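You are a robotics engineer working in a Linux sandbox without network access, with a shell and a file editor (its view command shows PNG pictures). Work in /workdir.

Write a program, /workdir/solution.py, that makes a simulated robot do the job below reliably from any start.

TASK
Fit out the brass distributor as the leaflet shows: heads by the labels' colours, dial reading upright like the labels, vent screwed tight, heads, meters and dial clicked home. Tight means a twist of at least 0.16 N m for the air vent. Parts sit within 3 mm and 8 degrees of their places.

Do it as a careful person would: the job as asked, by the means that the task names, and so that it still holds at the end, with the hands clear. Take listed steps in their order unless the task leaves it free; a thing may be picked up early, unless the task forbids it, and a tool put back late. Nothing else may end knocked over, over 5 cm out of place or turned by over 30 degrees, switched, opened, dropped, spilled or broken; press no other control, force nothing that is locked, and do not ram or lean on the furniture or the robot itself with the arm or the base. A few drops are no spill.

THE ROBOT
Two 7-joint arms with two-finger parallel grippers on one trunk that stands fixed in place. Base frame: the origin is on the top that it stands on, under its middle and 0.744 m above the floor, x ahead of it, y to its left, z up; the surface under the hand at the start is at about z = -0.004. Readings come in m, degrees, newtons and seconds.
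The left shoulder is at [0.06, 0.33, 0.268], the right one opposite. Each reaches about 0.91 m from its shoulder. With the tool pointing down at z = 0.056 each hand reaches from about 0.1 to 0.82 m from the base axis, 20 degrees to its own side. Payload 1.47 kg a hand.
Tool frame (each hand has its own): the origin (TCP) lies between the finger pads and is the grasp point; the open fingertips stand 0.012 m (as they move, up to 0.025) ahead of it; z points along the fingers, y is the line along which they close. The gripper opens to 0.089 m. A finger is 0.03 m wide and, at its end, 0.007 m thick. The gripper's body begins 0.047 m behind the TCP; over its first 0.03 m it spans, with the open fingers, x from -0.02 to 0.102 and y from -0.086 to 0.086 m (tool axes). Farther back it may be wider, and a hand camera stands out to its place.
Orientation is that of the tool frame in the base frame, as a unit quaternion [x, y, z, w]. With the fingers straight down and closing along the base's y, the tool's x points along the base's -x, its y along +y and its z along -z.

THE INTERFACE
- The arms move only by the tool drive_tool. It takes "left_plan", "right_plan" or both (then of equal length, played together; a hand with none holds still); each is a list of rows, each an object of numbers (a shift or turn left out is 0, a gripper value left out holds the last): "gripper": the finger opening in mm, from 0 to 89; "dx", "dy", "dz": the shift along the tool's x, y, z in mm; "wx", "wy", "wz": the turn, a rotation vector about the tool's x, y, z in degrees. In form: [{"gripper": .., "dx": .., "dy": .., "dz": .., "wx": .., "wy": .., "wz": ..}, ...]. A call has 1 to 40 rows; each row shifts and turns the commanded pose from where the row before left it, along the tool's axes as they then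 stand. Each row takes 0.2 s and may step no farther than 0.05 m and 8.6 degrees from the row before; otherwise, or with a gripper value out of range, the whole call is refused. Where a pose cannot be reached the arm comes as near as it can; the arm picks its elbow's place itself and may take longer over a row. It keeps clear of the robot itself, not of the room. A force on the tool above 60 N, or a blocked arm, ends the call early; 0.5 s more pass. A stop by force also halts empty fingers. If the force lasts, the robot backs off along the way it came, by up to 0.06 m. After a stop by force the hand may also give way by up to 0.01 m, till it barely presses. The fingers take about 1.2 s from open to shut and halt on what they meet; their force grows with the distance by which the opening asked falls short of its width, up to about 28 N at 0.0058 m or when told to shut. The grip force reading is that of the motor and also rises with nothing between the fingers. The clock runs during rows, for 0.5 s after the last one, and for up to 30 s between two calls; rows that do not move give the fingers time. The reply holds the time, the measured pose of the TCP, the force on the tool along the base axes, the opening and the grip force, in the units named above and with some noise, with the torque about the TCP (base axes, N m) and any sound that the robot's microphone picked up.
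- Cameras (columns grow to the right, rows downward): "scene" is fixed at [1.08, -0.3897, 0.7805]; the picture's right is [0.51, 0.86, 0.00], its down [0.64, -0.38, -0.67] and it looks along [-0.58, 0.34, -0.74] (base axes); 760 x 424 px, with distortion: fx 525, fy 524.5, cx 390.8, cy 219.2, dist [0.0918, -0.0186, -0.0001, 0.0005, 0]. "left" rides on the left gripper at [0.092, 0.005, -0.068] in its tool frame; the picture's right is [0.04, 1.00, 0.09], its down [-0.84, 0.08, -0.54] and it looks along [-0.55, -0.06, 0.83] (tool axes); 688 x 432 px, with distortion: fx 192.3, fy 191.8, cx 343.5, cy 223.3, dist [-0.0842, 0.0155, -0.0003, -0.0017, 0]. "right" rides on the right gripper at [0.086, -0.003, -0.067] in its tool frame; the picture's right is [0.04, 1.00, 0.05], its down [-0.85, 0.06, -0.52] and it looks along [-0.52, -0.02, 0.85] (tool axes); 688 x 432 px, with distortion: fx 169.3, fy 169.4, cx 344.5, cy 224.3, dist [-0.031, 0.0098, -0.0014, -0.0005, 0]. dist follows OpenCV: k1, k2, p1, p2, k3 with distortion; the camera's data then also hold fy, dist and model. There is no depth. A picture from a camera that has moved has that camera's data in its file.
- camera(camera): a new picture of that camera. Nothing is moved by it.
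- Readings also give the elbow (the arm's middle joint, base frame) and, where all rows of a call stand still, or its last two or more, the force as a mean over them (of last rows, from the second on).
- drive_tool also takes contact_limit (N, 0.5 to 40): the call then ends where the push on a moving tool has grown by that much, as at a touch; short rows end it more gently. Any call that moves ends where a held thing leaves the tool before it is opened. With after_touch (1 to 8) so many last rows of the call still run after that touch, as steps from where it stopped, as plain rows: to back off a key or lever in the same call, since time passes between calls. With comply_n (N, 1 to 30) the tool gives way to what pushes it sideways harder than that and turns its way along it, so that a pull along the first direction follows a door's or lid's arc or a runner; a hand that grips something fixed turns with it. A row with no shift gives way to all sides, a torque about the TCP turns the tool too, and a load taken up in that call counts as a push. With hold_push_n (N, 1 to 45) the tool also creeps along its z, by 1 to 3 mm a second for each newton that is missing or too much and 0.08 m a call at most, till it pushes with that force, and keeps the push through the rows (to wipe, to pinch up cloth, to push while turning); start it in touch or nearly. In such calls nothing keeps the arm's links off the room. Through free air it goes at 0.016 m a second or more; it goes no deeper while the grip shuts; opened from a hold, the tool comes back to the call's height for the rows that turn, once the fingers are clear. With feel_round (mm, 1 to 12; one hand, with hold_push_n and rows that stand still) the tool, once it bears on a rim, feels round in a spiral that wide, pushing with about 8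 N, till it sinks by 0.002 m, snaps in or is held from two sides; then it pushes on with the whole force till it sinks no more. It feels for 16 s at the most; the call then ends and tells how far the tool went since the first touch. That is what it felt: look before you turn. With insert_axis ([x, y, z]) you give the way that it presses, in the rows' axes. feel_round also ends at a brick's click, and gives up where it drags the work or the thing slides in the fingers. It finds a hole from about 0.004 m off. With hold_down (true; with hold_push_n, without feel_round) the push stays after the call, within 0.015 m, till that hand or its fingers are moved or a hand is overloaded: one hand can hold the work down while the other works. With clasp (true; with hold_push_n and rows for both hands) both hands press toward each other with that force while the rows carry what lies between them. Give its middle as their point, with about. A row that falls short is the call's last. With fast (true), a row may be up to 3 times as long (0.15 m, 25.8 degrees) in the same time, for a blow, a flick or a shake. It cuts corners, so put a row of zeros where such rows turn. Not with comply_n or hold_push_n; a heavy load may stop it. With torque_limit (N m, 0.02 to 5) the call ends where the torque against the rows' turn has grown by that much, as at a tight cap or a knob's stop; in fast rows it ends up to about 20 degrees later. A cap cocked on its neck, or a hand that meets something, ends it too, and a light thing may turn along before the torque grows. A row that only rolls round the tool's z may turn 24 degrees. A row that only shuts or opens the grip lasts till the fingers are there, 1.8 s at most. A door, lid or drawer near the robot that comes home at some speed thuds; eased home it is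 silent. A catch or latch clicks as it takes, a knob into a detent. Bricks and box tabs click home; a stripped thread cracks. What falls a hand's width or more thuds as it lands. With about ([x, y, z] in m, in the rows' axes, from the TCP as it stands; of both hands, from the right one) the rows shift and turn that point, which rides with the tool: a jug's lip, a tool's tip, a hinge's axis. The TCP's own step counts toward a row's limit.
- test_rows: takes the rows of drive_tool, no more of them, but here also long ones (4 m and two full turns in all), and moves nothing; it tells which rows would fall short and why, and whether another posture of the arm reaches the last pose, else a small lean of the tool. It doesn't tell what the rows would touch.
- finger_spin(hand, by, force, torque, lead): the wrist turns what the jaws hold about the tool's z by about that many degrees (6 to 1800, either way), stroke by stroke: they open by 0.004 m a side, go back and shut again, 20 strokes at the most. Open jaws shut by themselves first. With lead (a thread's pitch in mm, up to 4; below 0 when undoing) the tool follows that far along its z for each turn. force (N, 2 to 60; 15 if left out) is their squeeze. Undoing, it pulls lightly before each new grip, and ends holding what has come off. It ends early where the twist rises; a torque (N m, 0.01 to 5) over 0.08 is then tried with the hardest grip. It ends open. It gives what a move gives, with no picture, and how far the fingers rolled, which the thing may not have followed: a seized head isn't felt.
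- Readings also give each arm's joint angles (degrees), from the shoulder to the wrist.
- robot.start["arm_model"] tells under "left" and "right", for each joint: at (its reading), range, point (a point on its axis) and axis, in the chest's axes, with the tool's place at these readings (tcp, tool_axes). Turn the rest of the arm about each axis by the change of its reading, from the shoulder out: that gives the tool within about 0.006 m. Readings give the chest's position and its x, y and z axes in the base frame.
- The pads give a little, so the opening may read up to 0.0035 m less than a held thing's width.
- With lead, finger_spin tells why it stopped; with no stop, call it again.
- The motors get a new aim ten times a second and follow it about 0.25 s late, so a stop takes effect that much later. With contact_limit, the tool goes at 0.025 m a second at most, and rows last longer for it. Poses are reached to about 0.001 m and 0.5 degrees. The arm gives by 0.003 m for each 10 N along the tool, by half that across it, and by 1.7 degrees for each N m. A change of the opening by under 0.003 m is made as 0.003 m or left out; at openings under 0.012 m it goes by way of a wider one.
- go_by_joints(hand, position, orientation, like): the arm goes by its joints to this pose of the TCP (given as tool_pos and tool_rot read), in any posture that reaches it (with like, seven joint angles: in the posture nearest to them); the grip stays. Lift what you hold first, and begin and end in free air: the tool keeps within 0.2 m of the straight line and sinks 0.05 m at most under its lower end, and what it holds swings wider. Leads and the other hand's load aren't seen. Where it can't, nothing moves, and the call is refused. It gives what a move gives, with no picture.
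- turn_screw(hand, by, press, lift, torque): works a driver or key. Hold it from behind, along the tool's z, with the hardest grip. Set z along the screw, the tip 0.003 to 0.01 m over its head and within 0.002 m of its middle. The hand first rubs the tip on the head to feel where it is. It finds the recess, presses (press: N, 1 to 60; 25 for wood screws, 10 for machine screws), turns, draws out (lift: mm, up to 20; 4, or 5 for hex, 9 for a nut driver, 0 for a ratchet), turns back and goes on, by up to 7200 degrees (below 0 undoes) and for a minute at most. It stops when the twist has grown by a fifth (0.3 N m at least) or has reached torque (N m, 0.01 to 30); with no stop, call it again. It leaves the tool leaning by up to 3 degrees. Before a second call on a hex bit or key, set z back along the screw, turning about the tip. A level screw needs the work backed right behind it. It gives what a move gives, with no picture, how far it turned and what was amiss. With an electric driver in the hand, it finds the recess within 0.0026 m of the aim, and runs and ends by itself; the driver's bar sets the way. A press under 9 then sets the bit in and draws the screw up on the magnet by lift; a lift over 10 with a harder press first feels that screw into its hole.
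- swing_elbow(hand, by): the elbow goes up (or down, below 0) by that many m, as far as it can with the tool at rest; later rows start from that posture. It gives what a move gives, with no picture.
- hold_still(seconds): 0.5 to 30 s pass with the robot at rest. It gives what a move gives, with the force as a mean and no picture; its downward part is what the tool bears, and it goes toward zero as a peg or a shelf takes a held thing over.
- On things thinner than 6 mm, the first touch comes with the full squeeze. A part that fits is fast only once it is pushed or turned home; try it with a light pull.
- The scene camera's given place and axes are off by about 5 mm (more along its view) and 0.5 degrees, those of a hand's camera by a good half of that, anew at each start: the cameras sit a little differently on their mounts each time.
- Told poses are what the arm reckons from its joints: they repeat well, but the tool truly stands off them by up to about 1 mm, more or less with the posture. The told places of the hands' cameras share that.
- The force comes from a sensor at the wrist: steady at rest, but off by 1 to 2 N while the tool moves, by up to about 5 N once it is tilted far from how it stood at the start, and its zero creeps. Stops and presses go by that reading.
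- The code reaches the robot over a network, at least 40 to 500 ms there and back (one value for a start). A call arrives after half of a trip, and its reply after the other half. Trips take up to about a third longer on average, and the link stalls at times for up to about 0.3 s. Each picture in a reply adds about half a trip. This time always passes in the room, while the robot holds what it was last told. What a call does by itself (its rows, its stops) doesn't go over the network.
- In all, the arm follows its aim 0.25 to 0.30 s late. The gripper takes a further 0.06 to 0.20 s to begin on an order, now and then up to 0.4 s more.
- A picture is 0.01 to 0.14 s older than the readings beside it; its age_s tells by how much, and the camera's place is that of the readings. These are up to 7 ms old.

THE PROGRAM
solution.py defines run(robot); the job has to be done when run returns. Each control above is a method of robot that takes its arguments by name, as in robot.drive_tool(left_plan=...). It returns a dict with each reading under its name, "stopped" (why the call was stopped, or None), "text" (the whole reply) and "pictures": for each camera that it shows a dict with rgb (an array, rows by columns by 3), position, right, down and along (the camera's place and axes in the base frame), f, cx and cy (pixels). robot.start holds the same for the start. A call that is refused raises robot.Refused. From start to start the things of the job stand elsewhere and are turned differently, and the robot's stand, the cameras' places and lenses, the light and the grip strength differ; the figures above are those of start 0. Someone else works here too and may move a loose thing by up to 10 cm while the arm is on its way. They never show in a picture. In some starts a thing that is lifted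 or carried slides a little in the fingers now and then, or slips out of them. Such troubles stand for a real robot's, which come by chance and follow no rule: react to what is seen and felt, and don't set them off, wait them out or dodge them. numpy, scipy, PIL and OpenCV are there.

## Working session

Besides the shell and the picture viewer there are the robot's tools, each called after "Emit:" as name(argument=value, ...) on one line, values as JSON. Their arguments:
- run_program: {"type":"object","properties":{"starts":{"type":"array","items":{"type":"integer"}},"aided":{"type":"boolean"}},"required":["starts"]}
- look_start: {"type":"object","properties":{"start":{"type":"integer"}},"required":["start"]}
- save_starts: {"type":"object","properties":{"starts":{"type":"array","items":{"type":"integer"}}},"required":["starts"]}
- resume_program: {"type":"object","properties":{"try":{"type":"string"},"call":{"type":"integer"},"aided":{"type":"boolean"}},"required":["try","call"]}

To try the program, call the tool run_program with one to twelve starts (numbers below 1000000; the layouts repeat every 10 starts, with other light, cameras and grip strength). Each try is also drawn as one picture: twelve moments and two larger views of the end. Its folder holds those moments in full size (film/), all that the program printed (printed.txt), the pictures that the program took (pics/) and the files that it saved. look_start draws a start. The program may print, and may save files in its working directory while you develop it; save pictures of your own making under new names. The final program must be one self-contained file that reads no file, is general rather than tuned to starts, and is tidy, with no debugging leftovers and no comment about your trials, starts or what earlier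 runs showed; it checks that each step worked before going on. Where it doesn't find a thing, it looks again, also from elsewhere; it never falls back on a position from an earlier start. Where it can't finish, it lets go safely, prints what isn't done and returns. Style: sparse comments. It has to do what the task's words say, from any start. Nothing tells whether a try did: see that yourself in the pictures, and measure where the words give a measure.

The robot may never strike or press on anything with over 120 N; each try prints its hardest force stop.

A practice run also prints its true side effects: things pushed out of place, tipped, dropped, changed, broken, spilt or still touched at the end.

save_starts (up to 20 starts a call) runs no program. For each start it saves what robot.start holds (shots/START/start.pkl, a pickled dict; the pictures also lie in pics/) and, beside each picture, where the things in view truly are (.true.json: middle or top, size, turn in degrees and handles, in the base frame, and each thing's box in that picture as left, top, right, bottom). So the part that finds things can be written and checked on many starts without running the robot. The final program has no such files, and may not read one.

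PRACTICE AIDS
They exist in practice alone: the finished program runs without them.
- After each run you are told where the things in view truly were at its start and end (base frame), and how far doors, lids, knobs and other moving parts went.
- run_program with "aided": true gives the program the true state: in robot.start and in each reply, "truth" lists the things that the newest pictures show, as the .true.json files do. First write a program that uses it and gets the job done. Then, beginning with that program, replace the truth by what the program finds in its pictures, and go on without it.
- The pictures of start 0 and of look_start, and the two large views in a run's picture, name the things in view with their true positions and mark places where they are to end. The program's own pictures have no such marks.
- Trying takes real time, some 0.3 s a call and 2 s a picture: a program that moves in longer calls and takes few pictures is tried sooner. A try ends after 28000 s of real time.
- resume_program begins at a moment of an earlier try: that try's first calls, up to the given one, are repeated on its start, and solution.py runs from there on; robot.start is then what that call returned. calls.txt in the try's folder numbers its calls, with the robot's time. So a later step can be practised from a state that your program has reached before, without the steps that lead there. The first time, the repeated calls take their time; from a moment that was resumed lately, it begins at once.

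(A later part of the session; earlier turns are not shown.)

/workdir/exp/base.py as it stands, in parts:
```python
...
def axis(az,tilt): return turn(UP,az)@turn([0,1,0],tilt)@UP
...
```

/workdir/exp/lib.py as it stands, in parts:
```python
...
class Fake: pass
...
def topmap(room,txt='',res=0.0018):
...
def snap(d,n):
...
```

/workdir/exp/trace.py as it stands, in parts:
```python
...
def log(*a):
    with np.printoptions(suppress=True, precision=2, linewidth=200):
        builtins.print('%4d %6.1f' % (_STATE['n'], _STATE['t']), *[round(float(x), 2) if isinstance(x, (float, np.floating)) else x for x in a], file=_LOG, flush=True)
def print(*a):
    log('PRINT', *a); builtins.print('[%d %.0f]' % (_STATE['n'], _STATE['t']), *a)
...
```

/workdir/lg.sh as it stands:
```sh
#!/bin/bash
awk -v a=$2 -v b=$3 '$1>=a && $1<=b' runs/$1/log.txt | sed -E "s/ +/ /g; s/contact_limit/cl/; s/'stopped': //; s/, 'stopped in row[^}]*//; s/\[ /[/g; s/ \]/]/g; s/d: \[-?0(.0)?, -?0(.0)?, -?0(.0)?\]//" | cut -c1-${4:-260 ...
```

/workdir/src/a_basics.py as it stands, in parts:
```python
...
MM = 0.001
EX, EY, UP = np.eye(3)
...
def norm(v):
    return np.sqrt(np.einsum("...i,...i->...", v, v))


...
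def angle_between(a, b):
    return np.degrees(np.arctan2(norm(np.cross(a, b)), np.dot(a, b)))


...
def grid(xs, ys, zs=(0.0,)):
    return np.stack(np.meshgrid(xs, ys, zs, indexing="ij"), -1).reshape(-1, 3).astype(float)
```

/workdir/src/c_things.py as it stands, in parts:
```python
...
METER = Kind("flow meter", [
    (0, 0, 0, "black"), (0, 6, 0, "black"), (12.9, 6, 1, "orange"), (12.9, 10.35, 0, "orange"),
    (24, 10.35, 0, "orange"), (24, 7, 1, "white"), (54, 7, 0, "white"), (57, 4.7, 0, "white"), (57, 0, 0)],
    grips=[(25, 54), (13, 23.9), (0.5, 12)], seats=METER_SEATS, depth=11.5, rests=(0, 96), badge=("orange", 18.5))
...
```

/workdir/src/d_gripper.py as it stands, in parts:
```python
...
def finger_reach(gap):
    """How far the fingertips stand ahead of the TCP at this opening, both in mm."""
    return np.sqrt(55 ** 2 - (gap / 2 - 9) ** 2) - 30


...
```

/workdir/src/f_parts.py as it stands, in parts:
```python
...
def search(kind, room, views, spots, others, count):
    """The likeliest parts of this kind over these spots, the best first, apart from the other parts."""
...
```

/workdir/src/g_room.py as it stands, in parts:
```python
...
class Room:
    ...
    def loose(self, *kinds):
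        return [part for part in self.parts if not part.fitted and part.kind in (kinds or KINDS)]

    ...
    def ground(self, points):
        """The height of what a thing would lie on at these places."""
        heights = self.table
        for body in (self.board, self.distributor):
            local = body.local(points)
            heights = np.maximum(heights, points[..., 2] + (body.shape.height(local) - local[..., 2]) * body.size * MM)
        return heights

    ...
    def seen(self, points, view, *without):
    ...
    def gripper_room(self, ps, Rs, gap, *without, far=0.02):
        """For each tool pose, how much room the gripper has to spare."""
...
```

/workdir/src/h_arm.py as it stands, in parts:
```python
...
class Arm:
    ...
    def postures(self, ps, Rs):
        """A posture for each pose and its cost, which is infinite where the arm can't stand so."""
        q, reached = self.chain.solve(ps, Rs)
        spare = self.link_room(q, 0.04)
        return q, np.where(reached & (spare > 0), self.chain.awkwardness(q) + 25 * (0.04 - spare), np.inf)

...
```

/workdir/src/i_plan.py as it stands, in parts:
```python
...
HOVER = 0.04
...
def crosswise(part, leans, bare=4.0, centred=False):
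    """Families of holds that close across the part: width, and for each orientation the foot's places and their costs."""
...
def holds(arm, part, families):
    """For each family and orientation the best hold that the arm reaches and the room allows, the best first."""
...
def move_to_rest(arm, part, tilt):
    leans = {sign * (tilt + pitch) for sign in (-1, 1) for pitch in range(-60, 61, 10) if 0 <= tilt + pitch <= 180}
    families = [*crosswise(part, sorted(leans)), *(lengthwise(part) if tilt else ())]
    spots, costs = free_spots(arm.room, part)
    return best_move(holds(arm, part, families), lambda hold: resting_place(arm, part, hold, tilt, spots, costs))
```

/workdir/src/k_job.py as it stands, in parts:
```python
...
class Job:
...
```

```bash
cd /workdir && for s in 1 5; do ls -la --time-style=full-iso runs/010_start$s runs/010_start$s/pics | head -18| cut -c24-; wc runs/010_start$s/printed.txt; done; grep END runs/010_start*/log.txt; free -g; nproc; cat src/e_vision.py
```

```text
nt    4096 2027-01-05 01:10:31.232877977 +0000 .
nt    4096 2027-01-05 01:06:31.168866500 +0000 ..
nt    1540 1970-01-01 00:00:00.000000000 +0000 calls.txt
nt    4096 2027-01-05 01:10:30.728877953 +0000 film
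nt 1429797 1970-01-01 00:00:00.000000000 +0000 film.png
nt    6793 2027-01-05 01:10:19.052877394 +0000 log.txt
nt   56934 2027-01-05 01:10:12.410492201 +0000 meta.pkl
nt    4096 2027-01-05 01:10:12.348050378 +0000 pics
nt       0 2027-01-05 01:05:56.289149161 +0000 printed.txt
nt   21138 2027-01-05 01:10:12.457571951 +0000 snap.pkl
nt   93338 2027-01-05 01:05:55.987328801 +0000 solution.py



t   4096 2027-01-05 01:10:12.348050378 +0000 .
t   4096 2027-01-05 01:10:31.232877977 +0000 ..
0 0 0 runs/010_start1/printed.txt


nt    4096 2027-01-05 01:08:14.168871424 +0000 .
nt    4096 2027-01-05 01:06:31.168866500 +0000 ..
nt    1023 1970-01-01 00:00:00.000000000 +0000 calls.txt
nt    4096 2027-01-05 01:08:13.752871404 +0000 film
nt 1479186 1970-01-01 00:00:00.000000000 +0000 film.png
nt    4200 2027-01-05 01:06:50.870166233 +0000 log.txt
nt   41098 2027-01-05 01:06:40.867529028 +0000 meta.pkl
nt    4096 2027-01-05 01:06:40.855432140 +0000 pics
nt       0 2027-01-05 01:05:56.696159917 +0000 printed.txt
nt    8089 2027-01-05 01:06:40.872882606 +0000 snap.pkl
nt   93338 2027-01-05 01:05:56.242367071 +0000 solution.py



t   4096 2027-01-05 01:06:40.855432140 +0000 .
t   4096 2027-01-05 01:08:14.168871424 +0000 ..
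0 0 0 runs/010_start5/printed.txt
runs/010_start0/log.txt: 697 1081.0 END cpu 84.15 real 1270.26
runs/010_start22/log.txt: 652  994.1 END cpu 90.83 real 1175.44
runs/010_start23/log.txt: 693 1136.2 END cpu 110.32 real 1291.21
runs/010_start4/log.txt: 784 1262.0 END cpu 84.08 real 1403.96
runs/010_start6/log.txt: 398  692.7 END cpu 97.01 real 830.41
runs/010_start7/log.txt: 661 1109.5 END cpu 91.94 real 1202.61
runs/010_start8/log.txt: 718 1135.7 END cpu 132.0 real 1302.59
runs/010_start9/log.txt: 656 1050.6 END cpu 85.69 real 1212.61
               total        used        free      shared  buff/cache   available
Mem:               3           0           3           0           0           3
Swap:              0           0           0
2
# ---------------------------------------------------------------- pictures

TONES = np.array([[1 / 3, 1.2, 0.6], [1 / 3, -1.2, 0.6], [1 / 3, 0, -1.2]], np.float32)
WOOD = np.array([0.80, 0.75, 0.66], np.float32)
HUES = {"red": (0, 22, 0.33), "orange": (24, 20, 0.3), "brass": (44, 20, 0.29), "green": (136, 45, 0.2), "blue": (215, 40, 0.24)}
PAINTS = (*HUES, "white", "steel", "black", "busy")


class View:
    """One picture. mount is the camera's correction (shift, turn), shared by all of its pictures."""

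    def __init__(self, name, picture, mount):
        self.name, self.mount, self.shift = name, mount, np.zeros(3)
        self.position = np.array(picture["position"], float)
        self.frame = rotation(rotvec(np.array([picture[k] for k in ("right", "down", "along")], float).T))
        self.f, self.fy = float(picture["f"]), float(picture.get("fy", picture["f"]))
        self.cx, self.cy = float(picture["cx"]), float(picture["cy"])
        self.dist = [float(k) for k in picture.get("dist", np.zeros(5))]
        self.rgb = cv2.GaussianBlur(np.asarray(picture["rgb"], np.float32), (0, 0), 0.6)
        self.tones = self.rgb @ TONES
        self.free = np.zeros(self.rgb.shape[:2], np.uint8)
        self.free[4:-4, 4:-4] = 1
        self.maps, self.wood = {}, 240 * WOOD
        self.settle()

    def settle(self):
        self.eye = self.position + self.frame @ self.mount[:3] + self.shift
        self.axes = self.frame @ rotation(self.mount[3:])

    def project(self, points):
        c = (points - self.eye.astype(points.dtype)) @ self.axes.astype(points.dtype)
        depth = np.maximum(c[..., 2], 1e-4)
        x, y = c[..., 0] / depth, c[..., 1] / depth
        r2 = x * x + y * y
        k1, k2, p1, p2, k3 = self.dist
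        capped = np.minimum(r2, 3.5)
        radial, fade = 1 + capped * (k1 + capped * (k2 + capped * k3)), capped / (r2 + 1e-9)
        u = x * radial + fade * (2 * p1 * x * y + p2 * (r2 + 2 * x * x))
        v = y * radial + fade * (p1 * (r2 + 2 * y * y) + 2 * p2 * x * y)
        pixels = np.stack([u * self.f + self.cx, v * self.fy + self.cy], -1)
        pixels[r2 > 3.5] = -1000
        return pixels

    def pixel_size(self, points):
        return np.maximum((points - self.eye) @ self.axes[:, 2], 0.7 * norm(points - self.eye)) / self.f

    def cover(self, points, border=9):
        """Leaves the convex hull of these points out of account."""
        pixels = self.project(points)
        pixels = pixels[pixels[:, 0] > -999].astype(np.int32)
        if len(pixels) > 2:
            hull = cv2.convexHull(pixels)
            cv2.fillConvexPoly(self.free, hull, 0)
            cv2.polylines(self.free, [hull], True, 0, border)

    def shows(self, points):
        return sample(self.free, self.project(points), cv2.INTER_NEAREST) > 0

    def lines(self, spread):
        """For each of eight directions, how clearly an edge runs within spread pixels of each pixel."""
        if "lines" not in self.maps:
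            gx, gy = (cv2.Sobel(self.tones, cv2.CV_32F, *order, scale=1 / 8) for order in ((1, 0), (0, 1)))
            xx, yy, xy = (gx * gx).sum(2), (gy * gy).sum(2), (gx * gy).sum(2)
            energy, angle = xx + yy, np.arctan2(2 * xy, xx - yy) / 2
            pixels = np.moveaxis(np.indices(energy.shape, np.float32)[::-1], 0, -1)
            across = np.dstack([np.cos(angle), np.sin(angle)])
            ridge = energy >= 0.95 * np.maximum(sample(energy, pixels + across), sample(energy, pixels - across))
            faint = (0.022 * self.tones[..., 0] + 0.6) ** 2 + 4 * np.median(energy)
            strength = 255 * ridge * energy ** 2 / (energy ** 2 + faint ** 2)
            self.maps["lines"] = [(strength * np.maximum(np.cos(2 * angle - k * np.pi / 4), 0) ** 2).astype(np.uint8)
                                  for k in range(8)]
        if spread not in self.maps:
            layers = wider = self.maps["lines"]
            for k in range(1, spread + 1):
                element = cv2.getStructuringElement(cv2.MORPH_CROSS if k % 2 else cv2.MORPH_RECT, (3, 3))
                wider = [cv2.dilate(layer, element) for layer in wider]
                layers = [cv2.max(a, cv2.convertScaleAbs(b, alpha=1 - (k / (spread + 1)) ** 2)) for a, b in zip(layers, wider)]
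            self.maps[spread] = np.array(layers)
        return self.maps[spread]

    def paints(self):
        """How much each pixel looks like each paint, judged against the colour of the board."""
        if "paints" not in self.maps:
            red, green, blue = cv2.split(np.log(self.rgb * (WOOD / self.wood) + 0.04))
            a, b, light = red - (green + blue) / 2, 0.866 * (green - blue), (red + green + blue) / 3
            hue, chroma = np.degrees(np.arctan2(b, a)), np.hypot(a, b)
            layers = [ramp(np.abs(wrap(hue - middle)), span, 0.6 * span) * ramp(chroma, 0.75 * least, 1.25 * least)
                      for middle, span, least in HUES.values()]
            busy = np.mean([cv2.dilate(layer, np.ones((15, 15))) for layer in self.lines(1)], 0, np.float32) / 255
            layers += [ramp(chroma, 0.17, 0.08) * ramp(light, -1.1, -0.6), ramp(chroma, 0.13, 0.05),
                       ramp(light, -0.6, -1.05), ramp(busy, 0.3, 0.8)]
            self.maps["paints"] = (255 * np.array(layers)).astype(np.uint8)
        return self.maps["paints"]

    def tally(self, maps, layers, points):
        """Sums the maps over each row of points, each point in its own layer, and counts the points seen."""
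        height, width = self.free.shape
        pixels = (self.project(points) + 0.5).astype(np.int32)
        index = pixels[..., 1].clip(0, height - 1) * width + pixels[..., 0].clip(0, width - 1)
        seen = self.free.take(index)
        return (maps.take(index + layers * height * width) * seen).sum(1) / 255, seen.sum(1)

    def tint(self, weights):
        return np.log(self.rgb + 8) @ np.array(weights, np.float32)


def sample(image, pixels, mode=cv2.INTER_LINEAR):
    flat = pixels.reshape(-1, 2)
    padded = np.zeros((len(flat) // 512 * 512 + 512, 2), np.float32)
    padded[:len(flat)] = flat
    values = cv2.remap(image, padded.reshape(-1, 512, 2), None, mode, borderMode=cv2.BORDER_REPLICATE)
    return values.reshape(-1, *image.shape[2:])[:len(flat)].reshape(*pixels.shape[:-1], *image.shape[2:])


class EdgeMatch:
    """The edges that a picture shows within about reach (mm) of a body's outline."""

    def __init__(self, body, view, reach, others=()):
        points, tangents = body.outline(view.eye, others, view.shows)
        pixels = view.project(points)
        slopes = np.stack([(view.project(points + 1e-5 * e) - pixels) / 1e-5 for e in np.eye(3)], -1).clip(-2e4, 2e4)
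        normals = unit(np.einsum("nij,nj->ni", slopes, tangents))[:, ::-1] * (1, -1)
        width = np.clip(reach * MM / view.pixel_size(points), min(0.8 * reach, 1.0), 9)[:, None]
        steps = np.arange(-round(6 * width.max(initial=0)) - 4, round(6 * width.max(initial=0)) + 5) / 2
        profile = sample(view.tones, pixels[:, None] + normals[:, None] * steps[:, None], cv2.INTER_CUBIC)
        rise = norm(profile[:, 2:] - profile[:, :-2])
        before, here, after = rise[:, :-2], rise[:, 1:-1], rise[:, 2:]
        offsets = steps[2:-2] + np.clip(0.25 * (before - after) / np.minimum(before - 2 * here + after, -1e-6), -1, 1)
        strength = ((here > before) & (here >= after)) * here ** 2 / (here ** 2 + (0.05 * profile[:, 2:-2, 0] + 1.3) ** 2)
        strength = strength * np.exp(-0.5 * (offsets / (1.5 * width)) ** 2)
        self.points, self.pixels, self.support = points, pixels, strength.max(1)
        self.slopes = np.einsum("ni,nij->nj", normals, slopes)
        self.offsets = offsets[np.arange(len(points)), strength.argmax(1)]
        self.weights = self.support / (1 + (self.offsets / width[:, 0]) ** 2) / np.maximum(width[:, 0], 1) ** 2

    def motion_slopes(self, pivot):
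        return np.hstack([self.slopes, np.cross(self.points - pivot, self.slopes)])


def leeway(across, up, tilt, yaw):
    """The likely error of a pose, in mm and degrees, as columns of shifts and turns."""
    return np.diag([across * MM, across * MM, up * MM, *np.radians([tilt, tilt, yaw])])


def refine(body, views, freedom, reaches, others=(), pivot=(0, 0, 0)):
    """Moves the body onto the edges seen and returns the share of its outline that they bear out."""
    spent, support = np.zeros(freedom.shape[1]), np.zeros(0)
    for reach in reaches:
        middle = body.world(pivot)
        matches = [EdgeMatch(body, view, reach, others) for view in views]
        J = np.vstack([m.motion_slopes(middle) for m in matches]) @ freedom
        weights, offsets, support = (np.concatenate([getattr(m, k) for m in matches])
                                     for k in ("weights", "offsets", "support"))
        step = np.linalg.solve(J.T @ (J * weights[:, None]) + np.eye(len(spent)), J.T @ (weights * offsets) - spent)
        spent += step
        body.nudge(freedom @ step, middle)
    return support.sum() / (len(support) + 5)


def carried(body, points, ps, Rs):
    """Where points of the body would lie in each of these poses."""
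    return (((points - body.p) @ body.R).astype(np.float32) @ np.swapaxes(Rs, -1, -2).astype(np.float32)
            + ps[:, None].astype(np.float32))


def edge_agreement(body, views, ps, Rs, slack, others=(), most=300):
    """How well edges within slack (mm) bear out each of many poses near the body's own."""
    total, seen = 0, 1e-9
    for view in views:
        points, tangents = body.outline(view.eye, others)
        points, tangents = (a[::len(points) // most + 1] for a in (points, tangents))
        run = view.project(points + 1e-4 * tangents) - view.project(points)
        layers = np.round(np.arctan2(run[:, 0], -run[:, 1]) * 8 / np.pi).astype(int) % 8
        fineness = MM / view.pixel_size(body.p)
        found, count = view.tally(view.lines(int(np.clip(round(slack * fineness), 1, 5))), layers, carried(body, points, ps, Rs))
        total, seen = total + fineness * found, seen + fineness * (0.85 * count + 0.15 * len(points))
    return total / seen


def shake(body, views, freedom, slacks, others=(), tries=1200):
    """Moves the body to the best of many poses around it, in narrowing rounds."""
    draws = np.random.default_rng(0).normal(size=(len(slacks), tries, freedom.shape[1]))
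    draws[:, 0] = 0
    for k, slack in enumerate(slacks):
        motions = draws[k] @ freedom.T * 0.5 ** k
        ps, Rs = body.p + motions[:, :3], rotation(motions[:, 3:]) @ body.R
        scores = edge_agreement(body, views, ps, Rs, slack, others)
        body.p, body.R = ps[scores.argmax()], Rs[scores.argmax()]
    return scores.max()


def adjust(bodies, freedoms, views, rounds):
    """Fits the bodies' poses, their common size and the cameras' mounts together.

    Each round gives the reach for edges and how far a single picture may stand off its told place, in mm.
    """
    names = sorted({view.name for view in views})
    mounts = [next(view.mount for view in views if view.name == name) for name in names]
    mount_error, size_error = np.array([0.002, 0.002, 0.004, 0.005, 0.005, 0.005]), 0.05
    first_mount = 1 + 6 * len(bodies)
    first_view = first_mount + 6 * len(names)
    for reach, stray in rounds:
        g = -np.concatenate([np.zeros(first_mount), *[mount / mount_error for mount in mounts],
                             *[view.shift / (stray * MM) for view in views]])
        H = np.eye(len(g))
        for (i, view), (k, body) in itertools.product(enumerate(views), enumerate(bodies)):
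            match = EdgeMatch(body, view, reach, [other for other in bodies if other is not body])
            J = np.zeros((len(match.points), len(g)))
            J[:, 0] = np.sum(match.slopes * (match.points - body.p), 1) * size_error
            J[:, 1 + 6 * k:][:, :6] = match.motion_slopes(body.p) @ freedoms[k]
            J[:, first_mount + 6 * names.index(view.name):][:, :6] = (
                -match.motion_slopes(view.eye) @ np.kron(np.eye(2), view.axes) * mount_error)
            J[:, first_view + 3 * i:][:, :3] = -match.slopes * stray * MM
            H, g = H + J.T @ (J * match.weights[:, None]), g + J.T @ (match.weights * match.offsets)
        step = np.linalg.solve(H, g)
        for k, body in enumerate(bodies):
            body.size *= 1 + step[0] * size_error
            body.nudge(freedoms[k] @ step[1 + 6 * k:][:6], body.p)
        for k, mount in enumerate(mounts):
            mount += step[first_mount + 6 * k:][:6] * mount_error
        for i, view in enumerate(views):
            view.shift = view.shift + step[first_view + 3 * i:][:3] * stray * MM
            view.settle()


def peaks(scores, features, apart, count):
    """Indices of the best scores whose features lie apart from each other."""
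    scores, chosen = scores.copy(), []
    while len(chosen) < count and np.isfinite(scores).any():
        chosen.append(int(scores.argmax()))
        scores[norm(features - features[chosen[-1]]) < apart] = -np.inf
    return chosen


def sweep(views, images, inside, outside, places, yaws, enough, count):
    """Flat poses at which the images are higher at the inside points than at the outside ones."""
    scores = np.zeros((len(yaws), len(places)))
    for k, yaw in enumerate(yaws):
        points = (np.stack([inside, outside]) * MM @ turn(UP, yaw).T + places[:, None, None]).astype(np.float32)
        total, seen = 0, 0.5 * len(inside)
        for view, image in zip(views, images):
            pixels = view.project(points)
            values, valid = sample(image, pixels), sample(view.free, pixels, cv2.INTER_NEAREST).min(1)
            total = total + (np.clip((values[:, 0] - values[:, 1]) / enough, -1, 1) * valid).sum(1)
            seen = seen + valid.sum(1)
        scores[k] = total / seen
    poses = np.array([(*place, 0.15 * np.cos(a), 0.15 * np.sin(a)) for a in np.radians(yaws) for place in places])
    return [(scores.flat[i], poses[i, :3], turn(UP, heading(poses[i, 3:])))
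            for i in peaks(scores.ravel(), poses, 0.035, count)]


def border(half_x, half_y, inset, counts):
    xs, ys = (np.linspace(-0.88, 0.88, n) * half for n, half in zip(counts, (half_x, half_y)))
    return np.vstack([grid(xs, (inset - half_y, half_y - inset)), grid((inset - half_x, half_x - inset), ys)])


def best_fit(candidates, views, freedom, slacks, others=()):
    """Of (score, body) pairs, the body that the edges bear out best after fitting, and how well."""
    fits = [(shake(body, views, freedom, slacks, others), score, body) for score, body in candidates]
    support, _, body = max(fits, key=lambda fit: fit[0] + 0.5 * fit[1])
    return body, support


def find_distributor(views, size, height):
    xs = np.linspace(-108, 108, 7)
    inside = np.vstack([grid(xs, (FRONT - 6, FRONT + 6, BACK - 6, BACK + 6), (36,)), grid((-108, 108), (FRONT, BACK) * 3, (36,))])
    outside = np.vstack([grid(xs, (FRONT - 40, 9, 9, BACK + 40), (30,)), grid((-160, 142), (FRONT, BACK) * 3, (30,))])
    places = grid(np.arange(0.3, 0.72, 0.014), np.arange(-0.3, 0.3, 0.014), (height,))
    found = sweep(views, [view.tint((1, 0, -1)) for view in views], inside * size, outside * size, places,
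                  np.arange(0, 180, 5), 0.5, 2)
    candidates = []
    for score, p, R in found:
        body = Body(DISTRIBUTOR, p, R, size)
        candidates += [(score, body), (score, Body(DISTRIBUTOR, body.world((-6, FRONT + BACK, 0)), R @ turn(UP, 180), size))]
    return best_fit(candidates, views, leeway(9, 3, 0, 3.5), (6, 4, 3))


def find_board(views, distributor):
    places = grid(np.arange(0.3, 0.72, 0.016), np.arange(-0.3, 0.3, 0.016), (distributor.p[2],))
    inside, outside = (border(*BOARD_HALF * distributor.size, inset, (12, 7)) for inset in (14, -14))
    found = sweep(views, [view.tint((1.5, -0.5, -0.8)) for view in views], inside, outside, places,
                  np.arange(0, 180, 2.5), 0.3, 2)
    candidates = [(score, Body(BOARD, p, R @ turn(UP, flip), distributor.size)) for score, p, R in found for flip in (0, 180)]
    return best_fit(candidates, views, leeway(9, 3, 0, 2), (10, 7, 5), [distributor])


def find_leaflet(views, table):
    places = grid(np.arange(0.1, 0.46, 0.016), np.arange(-0.4, 0.4, 0.016), (table + 0.008,))
    inside, outside = ((border(210, 148, inset, (10, 8)) + (0, 148, 0)) @ LEAFLET_LEAN.T for inset in (14, -14))
    images = [cv2.morphologyEx(view.tint((2, -1, 0)), cv2.MORPH_CLOSE, np.ones((7, 7))) for view in views]
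    found = sweep(views, images, inside, outside, places, np.arange(30, 151, 4), 0.3, 4)
    candidates = [(score, Body(LEAFLET, p, R @ LEAFLET_LEAN)) for score, p, R in found]
    return best_fit(candidates, views, leeway(12, 4, 0.3, 3), (10, 6, 4))


def calibrate(distributor, board, close, wide):
    """Fits distributor, board and hand cameras to close pictures of the one and wide pictures of the other."""
    for view in close:
        twin = copy.copy(distributor)
        shake(twin, [view], leeway(7, 9, 0.4, 0.8), (5, 4, 2, 1), tries=2500)
        view.shift = view.shift + distributor.world((0, 0, BAR_TOP)) - twin.world((0, 0, BAR_TOP))
        view.settle()
    adjust([distributor], [leeway(9, 9, 1, 2)], close, [(2, 5), (2, 5), (1.5, 5), (1.5, 2), (1.5, 1), (1, 0.4)])
    board.size, board.p[2] = distributor.size, distributor.p[2]
    shake(board, wide, leeway(6, 1, 0, 0.8), (7, 4, 2), [distributor])
    adjust([distributor, board], [leeway(5, 5, 1, 2), leeway(5, 5, 0, 2)], close + wide,
           [(2.5, 0.4), (1.5, 0.4), (1, 0.4), (1, 0.4)])
    return min(EdgeMatch(distributor, view, 1).support.mean() for view in close)
```

```bash
cd /workdir && export OMP_NUM_THREADS=1 OPENBLAS_NUM_THREADS=1 && cat >> exp/lib.py <<'E'
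def job_at(d,n):
    room,v,held=snap(d,n); r=Fake(); r.start=pickle.load(open('/workdir/shots/0/start.pkl','rb')); r.start.update(v.meta['read'])
    j=Job(r); j.room.__dict__.update({k:x for k,x in room.__dict__.items() if k!='posts'}); return j,v
E
cat > exp/t11.py <<'E'
exec(open('/workdir/exp/lib.py').read())
j,v=job_at('010_start6',380); p=j.room.loose(METER)[0]; print(p.p,p.axis)
for h in j.hands:
    tilt=0
    leans = {sign * (tilt + pitch) for sign in (-1, 1) for pitch in range(-60, 61, 10) if 0 <= tilt + pitch <= 180}
    H=list(holds(h,p,crosswise(p,sorted(leans)))); print(h.name,len(H),[round(x.cost,1) for x in H[:8]], move_to_rest(h,p,0).cost, move_to_rest(h,p,96).cost)
cv2.imwrite('v/a.png',topmap(j.room))
E
python3 -W ignore exp/t11.py
cat > exp/scan.py <<'E'
import re,sys,glob,numpy as np
for f in sorted(glob.glob('/workdir/runs/%s*/log.txt'%sys.argv[1])):
    out=[]
    for l in open(f):
        m=re.search(r'(HELD|INSPECT|APPROACH|CONFIRM).*ERR \[(.*?)\] tilt (\d+)/(\d+)',l)
        if m:
            e=np.array(m[2].split(),float)
            if np.linalg.norm(e)>float(sys.argv[2]) or abs(int(m[3])-int(m[4]))>4: out.append(re.sub(' +',' ',l.strip())[:140])
    print(f.split('/')[3]); print('\n'.join(out))
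E
python3 exp/scan.py 010 3.3
```

```text
[ 0.495 -0.173  0.014] [ 0.765 -0.635 -0.109]
left 0 [] inf 3.9922958293835036
right 0 [] inf 1.8800047042645835
010_start0
585 928.6 INSPECT blue valve head 0.58 [602.36 223.58 17.67] ERR [ 0.4 -0.4 -0.3] tilt 98/105
588 932.5 APPROACH cost 0.91 w 35.72 lean 89 moved [-0.46 0.02 0.05] 0.54 ERR [-0.1 -0.4 -0.3] tilt 98/105
593 939.8 HELD blue valve head ERR [-0.1 -0.4 -0.3] tilt 98/105
597 943.6 HELD blue valve head ERR [ 0. -0. -0.2] tilt 90/97
010_start1

010_start22
347 594.8 HELD valve insert ERR [0.4 0.2 3.6] tilt 1/1
010_start23

010_start4

010_start5

010_start6

010_start7

010_start8

010_start9
```

```bash
cd /workdir && export OMP_NUM_THREADS=1 OPENBLAS_NUM_THREADS=1 && cat > exp/t11.py <<'E'
exec(open('/workdir/exp/lib.py').read())
j,v=job_at('010_start6',380); p=j.room.loose(METER)[0]; h=j.hands[1]; room=j.room
for width,options in crosswise(p,[-70,-60,-50,-40,-30,30,40,50,60,70]):
    for R,feet,costs in options:
        if abs(R[2,1])<0.05 and angle_between(R[:,2],-UP)<70 and len(feet):
            ps=p.p-feet@R.T*MM; st=h.postures(ps[:1],R[None])[1],h.postures(ps[:1]+UP*HOVER,R[None])[1]
            corners = grid((-15.5, 15.5), (-width / 2 - 7, width / 2 + 7), (finger_reach(width),)) * MM
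            lowest = ps[:, None] + corners @ R.T; ok=(lowest[..., 2] - room.ground(lowest)).min(1)
            print(round(width),'lean',round(np.degrees(np.arctan2(p.axis@R[:,0],-p.axis@R[:,2]))),len(feet),st,'ground %.1f'%(ok.max()*1000),'room %.1f'%(room.gripper_room(ps,R,width,p).max()*1000))
E
python3 -W ignore exp/t11.py; ./lg.sh 010_start22 338 362 170
```

```text
14 lean -70 239 (array([0.032]), array([0.03])) ground 1.4 room 1.4
14 lean -60 249 (array([0.044]), array([0.043])) ground 1.0 room 1.0
14 lean -50 266 (array([0.059]), array([0.056])) ground 1.3 room 1.3
14 lean -40 257 (array([0.073]), array([0.071])) ground 1.7 room -2.0
14 lean -30 290 (array([0.085]), array([0.088])) ground 2.8 room -6.5
14 lean 30 290 (array([0.111]), array([0.084])) ground 2.8 room -52.7
14 lean 40 257 (array([0.063]), array([0.065])) ground 1.7 room -32.1
14 lean 50 266 (array([0.051]), array([0.052])) ground 1.3 room -9.9
14 lean 60 249 (array([0.041]), array([0.04])) ground 1.0 room 1.0
14 lean 70 239 (array([0.029]), array([0.028])) ground 1.4 room 1.4
21 lean -70 127 (array([0.035]), array([0.033])) ground 0.2 room 0.2
21 lean -60 86 (array([0.048]), array([0.047])) ground -1.1 room -1.1
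21 lean -50 75 (array([0.065]), array([0.06])) ground -1.4 room -1.4
21 lean -40 75 (array([0.081]), array([0.074])) ground -1.0 room -1.0
21 lean -30 89 (array([0.088]), array([0.091])) ground 3.9 room -9.7
21 lean 30 89 (array([0.084]), array([0.087])) ground 3.9 room -51.6
21 lean 40 75 (array([0.069]), array([0.071])) ground -1.0 room -34.8
21 lean 50 75 (array([0.058]), array([0.058])) ground -1.4 room -12.6
21 lean 60 86 (array([0.046]), array([0.045])) ground -1.1 room -1.1
21 lean 70 127 (array([0.034]), array([0.032])) ground 0.2 room 0.2
 338 584.6 dt l {, g: 34} [472.6 -117.7 94.] F [0.2, 0.1, -0.7] gap 33.2 
 339 587.0 dt l {cl: 3.0, d: [-0.6, 0.2, 35.3]} [472.4 -117.5 58.4] F [0.1, 0.1, -0.3] gap 33.2 
 340 588.4 dt l {cl: 3.0, d: [0.1, 0.0, 4.7]} [472.3 -117.4 54.] F [-0.3, 0.2, -0.5] gap 33.2 
 341 589.9 dt l {, g: 0} [472.3 -117.4 54.1] F [-0.2, 0.2, -0.3] gap 19.6 
 342 589.9 cam left
 342 589.9 HELD valve insert ERR [0.7 1.1 1.6] tilt 1/0
 343 591.8 dt l {d: [0.7, -0.2, -50.0]} [472.3 -117.4 104.1] F [-0.1, 0.1, -1.1] gap 19.6 
 344 593.0 go l {q: [25, 15, -1, 98, 0, 66, -34], dq: 0} [563.8 107.4 224.3] F [-0.4, 0.3, -0.6] gap 19.6 
 345 594.0 go l {q: [24, 20, 0, 106, 0, 53, -34], dq: 0} [563.4 107.2 136.3] F [0.0, 0.4, -1.3] gap 19.6 
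 346 594.8 dt l {} [563.9 107.4 137.1] F [0.0, 0.3, -1.0] gap 19.6 
 347 594.8 cam left
 347 594.8 HELD valve insert ERR [0.4 0.2 3.6] tilt 1/1
 347 594.8 TRACK True [470.94 72.37 5.52] -177.91 DERR [-0.5 1.4 0.7] 0.1
 348 596.6 dt l {cl: 3.0, d: [-0.9, 1.1, 16.6]} [562.5 107.3 120.4] F [-0.1, 0.4, -1.1] gap 19.6 
 349 601.2 dt l {cl: 3.0, d: [-0.2, -0.1, 28.7]} [562.9 107.4 99.9] F [0.2, -0.1, -0.1] gap 19.6 {'stopped in row 20 (left hand): TOUCH'}
 349 601.2 BRING valve insert [0.13 0.15 -15.44] 
 349 601.2 ENGAGE valve insert [0.13 0.15 -15.44] 
 350 602.4 dt l {d: [0.0, 0.0, 3.6]} [563. 107.4 99.9] F [-2.1, 1.2, 5.0] gap 19.6 
 351 603.6 dt l {d: [-0.3, 0.2, -1.8]} [563. 107.5 99.9] F [-0.7, -0.2, 2.7] gap 19.6 
 352 604.8 dt l {d: [0.0, 0.1, -0.9]} [562.8 107.8 99.9] F [0.9, -1.5, 1.9] gap 19.6 
 352 604.8 SECURE valve insert [0.11 -0.07 -15.44] 
 353 606.1 dt l {, g: 29} [563.1 107.9 98.9] F [0.3, 0.1, -0.7] gap 28.4 
 354 607.9 dt l {d: [0.6, -0.7, -60.0]} [562.1 107.2 159.1] F [0.1, 0.2, -0.8] gap 28.4 
 354 607.9 LETGO valve insert 
 355 609.7 dt l {, g: 80} [562.1 107.2 158.9] F [0.0, 0.2, -0.9] gap 79.6 
 356 609.7 cam left
 356 609.7 TRACK True [471.14 72.2 5.52] -178.02 DERR [-0.3 1.2 0.7] -0.0
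 356 609.7 CONFIRM True valve insert True 0.62 [0.14 0.03 -17.1] ERR [0.8 0.1 2.] tilt 1/1
 357 613.0 go l {q: [-41, -21, -1, 128, 0, 73, 28], dq: 1} [331.4 579.7 288.4] F [-0.2, 0.2, -0.6] gap 79.6 
 358 614.6 dt l {} [329.8 580.2 288.3] F [-0.2, 0.3, -0.5] gap 79.6 
 359 616.4 dt r {, g: 80} [330.7 -579.4 287.4] F [0.6, -0.4, 0.2] gap 80.4 
 360 618.7 go r {q: [-5, 1, 4, 134, 11, 63, 23], dq: 4} [414.7 -296. 117.] F [0.7, -0.5, 0.2] gap 80.4 
 361 620.3 dt r {} [414.4 -295. 116.8] F [0.6, -0.5, 0.1] gap 80.4 
 362 620.3 cam right
```

View /workdir/v/a.png

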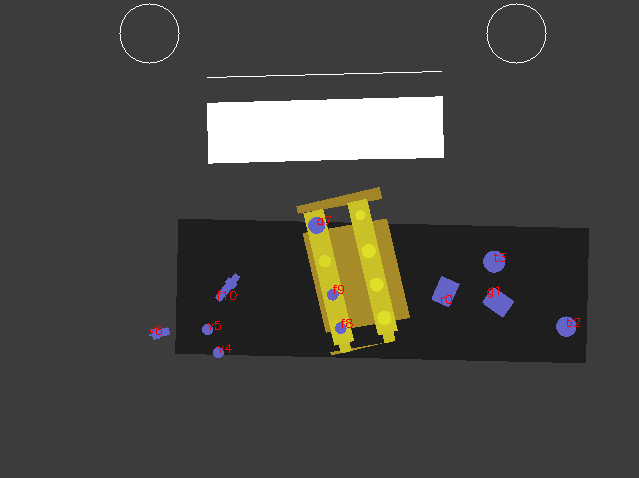

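```bash
cd /workdir && cat > exp/scan2.py <<'E'
import re,sys,glob,numpy as np
for f in sorted(glob.glob('/workdir/runs/%s*/log.txt'%sys.argv[1])):
    out=[]; last=None
    for l in open(f):
        m=re.search(r'(HELD|INSPECT).*ERR \[(.*?)\] tilt (\d+)/(\d+)(?: yaw (\S+))?',l)
        if m:
            e=np.array(m[2].split()+[(int(m[3])-int(m[4]))*0.7,0.5*float(m[5] or 0)],float)
            if m[1]=='HELD' and last is not None and (np.linalg.norm(e-last)>2.6 or abs(e-last)[2]>1.2): out.append(re.sub(' +',' ',l.strip())[:140]+' was '+str(last))
            last=e
    if out: print(f.split('/')[3]); print('\n'.join(out))
E
python3 exp/scan2.py 010; ./lg.sh 010_start8 95 99 330; ./lg.sh 010_start23 610 613 330; grep -E "INSPECT|PARTS|PRINT" runs/010_start4/log.txt | sed -E 's/ +/ /g' | awk '$1>400 && $1<560' | cut -c1-170; grep -h PARTS runs/010*/log.txt | cut -c1-140
```

```text
010_start0
382 652.8 HELD valve insert ERR [-1.3 -0.2 1. ] tilt 0/2 was [-0.3  1.1  1.1  1.4  0. ]
413 693.5 HELD valve insert ERR [-0.7 0.2 0.5] tilt 0/2 was [-0.5  0.7  1.1  1.4  0. ]
494 807.0 HELD red valve head ERR [ 0.1 0.6 -0.6] tilt 0/2 was [-0.2  0.1 -1.5  1.4  0. ]
682 1056.4 HELD temperature dial ERR [-1. -0.9 -1.3] tilt 0/2 yaw -1 was [-1.5  0.5 -0.9  0.7 -0. ]
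010_start22
347 594.8 HELD valve insert ERR [0.4 0.2 3.6] tilt 1/1 was [0.7 1.1 1.6 0.7 0. ]
449 732.0 HELD red valve head ERR [0.3 1. 1.3] tilt 0/2 was [0.  1.2 0.7 1.4 0. ]
574 892.9 HELD blue valve head ERR [-0.1 0.5 -0.1] tilt 0/2 was [0.1 2.1 0.7 0.7 0. ]
010_start23
431 765.0 HELD valve insert ERR [0.2 0. 0.7] tilt 0/3 was [ 0.8 -0.3  0.7  2.1  0. ]
682 1115.5 HELD temperature dial ERR [ 0.1 0.3 -0.6] tilt 0/2 yaw -1 was [-0.2 -0.4 -0.6  1.4 -0. ]
010_start4
129 312.1 HELD flow meter ERR [-0.2 -1.1 1.3] tilt 0/1 was [-0.6  0.1 -0.   0.   0. ]
612 1012.9 HELD green valve head ERR [-0.3 0.1 -0.6] tilt 0/2 was [ 0.6 -0.2  0.3  1.4  0. ]
700 1142.7 HELD blue valve head ERR [-0.2 0.1 1. ] tilt 0/2 was [-0.7 -0.4  0.2  1.4  0. ]
010_start8
665 1057.8 HELD temperature dial ERR [-0.4 -1. -1.2] tilt 0/3 yaw -87 was [  0.1  -0.6  -0.8   1.4 -36.5]
010_start9
333 605.7 HELD flow meter ERR [0. 0.4 1.7] tilt 0/1 was [-0.9  0.5  0.4  0.   0. ]
587 946.6 HELD blue valve head ERR [-0.2 -0.6 0.3] tilt 0/3 was [-0.3 -0.3  0.3  1.4  0. ]
639 1025.2 HELD temperature dial ERR [-0.7 -0.4 -0.3] tilt 0/1 yaw -1 was [-0.2  0.1  1.2  0.7 -0. ]
 95 163.1 dt r {, g: 0} [306.8 289. 38.1] F [0.4, 0.0, 0.0] gap 29.9 
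 96 163.1 cam right
 96 163.1 HELD air vent ERR [-0.2 -0.2 0.1] tilt 0/0
 97 164.9 dt r {d: [0.0, 0.1, -50.0]} [306.7 289.2 88.1] F [-0.1, -0.1, -0.7] gap 24.4 
 98 165.5 go r {q: [66, 48, 3, 70, -3, 62, -20], dq: 49} [306.7 289.2 87.9] F [-0.1, -0.1, -0.7] gap 0.0 {'stopped (right hand): the held thing left the tool', 'stopped (right hand)': 'the held thing left the tool; the commanded pose is now the measured one'}
 98 165.5 PRINT air vent: the arm did not get through
 99 166.7 dt r {} [306.7 289.2 87.9] F [-0.1, 0.0, -0.7] gap 0.0 
 610 1019.8 go l {q: [1, 49, 1, 70, 5, 69, -124], dq: 0} [691.8 291.8 65.8] F [-0.4, 0.1, -0.5] gap 36.4 
 611 1021.5 go l {q: [-13, 65, 8, 45, 39, 109, -132], dq: 0} [641.9 249.5 140.] F [-0.6, -0.1, -0.5] gap 36.4 {'the left upper arm leant on something, up to 24 N': ''}
 612 1022.6 go l {q: [-13, 69, 8, 44, 38, 107, -131], dq: 2} [643.7 251.6 94.5] F [-0.6, 0.1, -0.2] gap 36.4 {'stopped (left hand): the arm was blocked (upper arm on something outside)', 'the left upper arm leant on something, up to 66 N': '', 'hardest press of base, trunk or arm so far': '63 N', 'stopped (left hand)': 'the arm 
 612 1022.6 PRINT blue valve head: the arm did not get through
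 613 1023.8 dt l {} [643.8 251.7 94.8] F [-0.7, 0.0, -0.4] gap 36.4 {'the left upper arm leant on something, up to 40 N': '', 'hardest press of base, trunk or arm so far': '63 N'}
 409 715.7 INSPECT valve insert 0.59 [ 373.5 -327.56 26.99] ERR [0.5 0.4 1. ] tilt 1/0
 470 807.5 PARTS red 0.73 gree 0.74 blue 0.69 temp 0.58 valv 0.46
 479 821.6 INSPECT valve insert 0.53 [ 338. -351.98 27.32] ERR [0. 0. 1.3] tilt 1/0
 482 824.5 PRINT valve insert: the valve insert is no longer where it was
 488 829.6 PRINT valve insert: the valve insert is no longer where it was
 494 835.0 INSPECT valve insert 0.55 [ 341.39 -321.9 27.41] ERR [0.4 0.1 1.4] tilt 1/0
 523 878.0 INSPECT red valve head 0.71 [659.39 63.97 26.29] ERR [ 0.4 -0. 0.3] tilt 90/90
 551 923.9 INSPECT red valve head 0.63 [623.87 90.24 31.66] ERR [-0.1 -0.8 -0.3] tilt 0/0
  51   78.9 PARTS red  0.63 gree 0.68 blue 0.32 flow 0.51 flow 0.48 flow 0.41 air  0.61 temp 0.57 valv 0.50 valv 0.47 valv 0.46
  51   83.1 PARTS red  0.65 gree 0.73 blue 0.71 flow 0.56 flow 0.54 flow 0.51 air  0.64 temp 0.60 valv 0.51 valv 0.50 valv 0.49
  51   69.4 PARTS red  0.65 gree 0.62 blue 0.60 flow 0.56 flow 0.56 flow 0.48 air  0.53 temp 0.64 valv 0.51 valv 0.49 valv 0.48
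  50   81.1 PARTS red  0.71 gree 0.60 blue 0.77 flow 0.52 flow 0.50 flow 0.35 air  0.60 temp 0.55 valv 0.54 valv 0.47 valv 0.35
  52   81.7 PARTS red  0.73 gree 0.74 blue 0.69 flow 0.54 flow 0.54 flow 0.53 air  0.63 temp 0.58 valv 0.54 valv 0.48 valv 0.44
 470  807.5 PARTS red  0.73 gree 0.74 blue 0.69 temp 0.58 valv 0.46
  51   78.8 PARTS red  0.72 gree 0.67 blue 0.73 flow 0.63 flow 0.50 flow 0.41 air  0.57 temp 0.56 valv 0.48 valv 0.47 valv 0.44
  51   88.1 PARTS red  0.63 gree 0.65 blue 0.74 flow 0.56 flow 0.51 flow 0.49 air  0.62 temp 0.59 valv 0.53 valv 0.51 valv 0.48
  52   73.6 PARTS red  0.72 gree 0.61 blue 0.55 flow 0.57 flow 0.56 flow 0.48 air  0.62 temp 0.51 valv 0.56 valv 0.49 valv 0.43
  51   70.3 PARTS red  0.65 gree 0.64 blue 0.66 flow 0.60 flow 0.52 flow 0.51 air  0.57 temp 0.56 valv 0.48 valv 0.48 valv 0.47
```

```bash
cd /workdir && cat > exp/scan3.py <<'E'
import sys,glob,pickle,numpy as np
for f in sorted(glob.glob('/workdir/runs/%s*/meta.pkl'%sys.argv[1])):
    M=pickle.load(open(f,'rb')); S={s['n']:s for s in pickle.load(open(f.replace('meta','snap'),'rb'))}; seen=set()
    for m in M:
        s=S.get(m['n'])
        if not s or len(s['parts'])<8: continue
        for t in m['truth'] or []:
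            P=[p for p in s['parts'] if p[0]==t['name']]
            if 'distrib' in t['name'] or s['held'] and s['held'][0]==t['name']: continue
            L={'ai':51,'fl':57,'va':36,'te':32}.get(t['name'][:2],46)/2000
            d=min([np.linalg.norm(p[1]+p[2][:,2]*L-t['centre']) for p in P]+[9])
            key=(t['name'],tuple(np.round(t['centre'],2)))
            if d>0.007 and key not in seen: seen.add(key); print(f.split('/')[3],m['n'],t['name'],t['centre'],t['tilt'],round(d*1000))
E
python3 exp/scan3.py 010; grep -h CONFIRM runs/010*/log.txt | sed -E 's/ +/ /g; s/\[ /[/; s/ \]/]/' | python3 -c "
import sys,re,collections,numpy as np
D=collections.defaultdict(list)
for l in sys.stdin:
    m=re.search(r'CONFIRM (\w+) (.*?) (True|False) (\S+) \[(.*?)\]',l); D[m[2].split()[-1]].append([m[1]=='True',float(m[4]),*map(float,m[5].split())])
for k,v in D.items(): v=np.array(v); print(k,len(v),'mean',v.mean(0).round(2),'min',v.min(0).round(2),'max',v.max(0).round(2))
"
```

```text
010_start0 111 blue valve head [0.601, 0.223, 0.018] 106 10
010_start1 61 valve insert [0.635, -0.183, 0.016] 0 14
010_start22 61 valve insert [0.481, -0.184, 0.024] 0 40
010_start22 183 temperature dial [0.444, 0.389, 0.024] 0 13
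010_start4 224 valve insert [0.337, -0.351, 0.026] 0 43
010_start4 482 valve insert [0.341, -0.322, 0.026] 0 30
010_start7 171 temperature dial [0.369, 0.334, 0.018] 0 18
010_start8 104 air vent [0.299, 0.288, 0.027] 0 8
010_start9 575 temperature dial [0.411, 0.246, 0.022] 0 7
vent 8 mean [ 1.    0.61  0.08 -0.09 -7.4 ] min [ 1.    0.56 -0.14 -0.16 -8.  ] max [ 1.    0.67  0.42  0.04 -6.61]
meter 23 mean [ 1.000e+00  6.200e-01  1.000e-02 -2.000e-02 -1.179e+01] min [  1.     0.41  -0.22  -0.2  -12.73] max [  1.     0.83   0.23   0.15 -10.27]
insert 21 mean [  1.     0.55   0.04   0.05 -18.26] min [  1.     0.23  -0.12  -0.2  -19.45] max [  1.     0.69   0.25   0.34 -17.1 ]
head 21 mean [ 1.00e+00  7.20e-01 -1.00e-02 -4.00e-02 -1.86e+01] min [  1.     0.35  -0.32  -0.36 -19.37] max [  1.     0.86   0.35   0.37 -17.14]
dial 8 mean [  0.88   0.63   0.03  -0.04 -18.21] min [  0.     0.47  -0.12  -0.23 -18.65] max [  1.     0.75   0.21   0.17 -17.76]
```

```bash
cd /workdir && ./lg.sh 010_start23 600 622 230; ls runs/010_start23/film; grep -l "leant\|hardest press" runs/*/log.txt
```

```text
 600 1006.8 go l {q: [17, 42, -10, 95, -31, 21, -117], dq: 1} [746. 241.7 61.7] F [-0.8, -0.1, -0.6] gap 80.3 
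 601 1007.6 dt l {} [745.6 241.4 61.3] F [-0.5, 0.3, -0.5] gap 80.3 
 602 1007.6 cam left
 602 1007.6 APPROACH cost 1.67 w 37.52 lean 59 moved [0.03 0.03 -0.01] 0.76 ERR [-0. -0.5 0.] tilt 90/90
 603 1009.5 dt l {, g: 52} [745.5 241.4 61.2] F [-0.5, 0.3, -0.4] gap 51.2 
 604 1011.9 dt l {cl: 3.0, d: [17.7, -0.2, 30.1]} [745. 240.9 26.5] F [-0.5, 0.3, -0.1] gap 51.2 
 605 1013.6 dt l {cl: 3.0, d: [2.1, -0.1, 4.9]} [745.7 241.6 21.6] F [-0.6, 0.3, -0.2] gap 51.2 
 606 1015.2 dt l {, g: 0} [745.7 241.5 21.7] F [-0.4, 0.4, 0.0] gap 36.4 
 607 1015.2 cam left
 607 1015.2 HELD blue valve head ERR [-0.2 -0.2 0.] tilt 90/91
 608 1017.2 dt l {d: [-25.3, -0.1, -43.1]} [746.1 241. 70.6] F [-0.4, 0.3, -0.8] gap 36.4 
 609 1018.2 go l {q: [15, 34, -6, 95, -28, 29, -118], dq: 0} [746.1 242.4 138.9] F [-0.4, 0.4, -1.1] gap 36.4 
 610 1019.8 go l {q: [1, 49, 1, 70, 5, 69, -124], dq: 0} [691.8 291.8 65.8] F [-0.4, 0.1, -0.5] gap 36.4 
 611 1021.5 go l {q: [-13, 65, 8, 45, 39, 109, -132], dq: 0} [641.9 249.5 140.] F [-0.6, -0.1, -0.5] gap 36.4 {'the left upper arm leant on something, up to 24 N': ''}
 612 1022.6 go l {q: [-13, 69, 8, 44, 38, 107, -131], dq: 2} [643.7 251.6 94.5] F [-0.6, 0.1, -0.2] gap 36.4 {'stopped (left hand): the arm was blocked (upper arm on something outside)', 'the left upper arm leant on something, up 
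 612 1022.6 PRINT blue valve head: the arm did not get through
 613 1023.8 dt l {} [643.8 251.7 94.8] F [-0.7, 0.0, -0.4] gap 36.4 {'the left upper arm leant on something, up to 40 N': '', 'hardest press of base, trunk or arm so far': '63 N'}
 614 1025.0 dt l {d: [25.9, -0.6, -15.1]} [643.4 251.6 122.9] F [-0.5, 0.1, -0.5] gap 36.4 {'the left upper arm leant on something, up to 39 N': '', 'hardest press of base, trunk or arm so far': '63 N'}
 615 1027.0 go l {q: [-3, 47, 7, 88, 46, 84, -139], dq: 0} [557.9 125.5 69.4] F [-0.7, 0.1, -0.3] gap 36.4 {'the left upper arm leant on something, up to 18 N': '', 'hardest press of base, trunk or arm so far': '63 N'}
 616 1027.8 dt l {} [558. 125.5 69.3] F [-0.6, 0.1, -0.4] gap 36.4 {'hardest press of base, trunk or arm so far': '63 N'}
 617 1027.8 cam left
 617 1027.8 HELD blue valve head ERR [-0.4 -0.5 -0.2] tilt 0/0
 618 1030.4 dt l {cl: 3.0, d: [-30.4, 0.4, 17.2]} [558. 126. 34.4] F [-0.8, 0.0, -0.4] gap 36.4 {'hardest press of base, trunk or arm so far': '63 N'}
 619 1032.6 dt l {cl: 3.0, d: [-12.9, 0.1, 7.7]} [558. 125.8 28.5] F [-1.0, 0.1, 0.5] gap 36.4 {'stopped in row 8 (left hand): TOUCH', 'hardest press of base, trunk or arm so far': '63 N'}
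 620 1034.0 dt l {, g: 47} [558. 125.8 28.4] F [-0.9, 0.1, -0.1] gap 46.8 {'hardest press of base, trunk or arm so far': '63 N'}
 621 1035.8 dt l {d: [52.0, -0.1, -30.0]} [558.4 125.9 88.9] F [-0.5, 0.2, -0.1] gap 46.8 {'hardest press of base, trunk or arm so far': '63 N'}
 621 1035.8 LETGO blue valve head 
 622 1037.6 dt l {, g: 80} [558.3 126.1 88.6] F [-0.6, 0.0, -0.4] gap 80.1 {'hardest press of base, trunk or arm so far': '63 N'}
00_0s.png
01_24s.png
02_48s.png
03_121s.png
04_155s.png
05_301s.png
06_375s.png
07_466s.png
08_576s.png
09_789s.png
10_972s.png
11_1136s.png
runs/007_start28/log.txt
runs/008_start9/log.txt
runs/010_start22/log.txt
runs/010_start23/log.txt
runs/010_start7/log.txt
runs/010_start8/log.txt
runs/010_start9/log.txt
```

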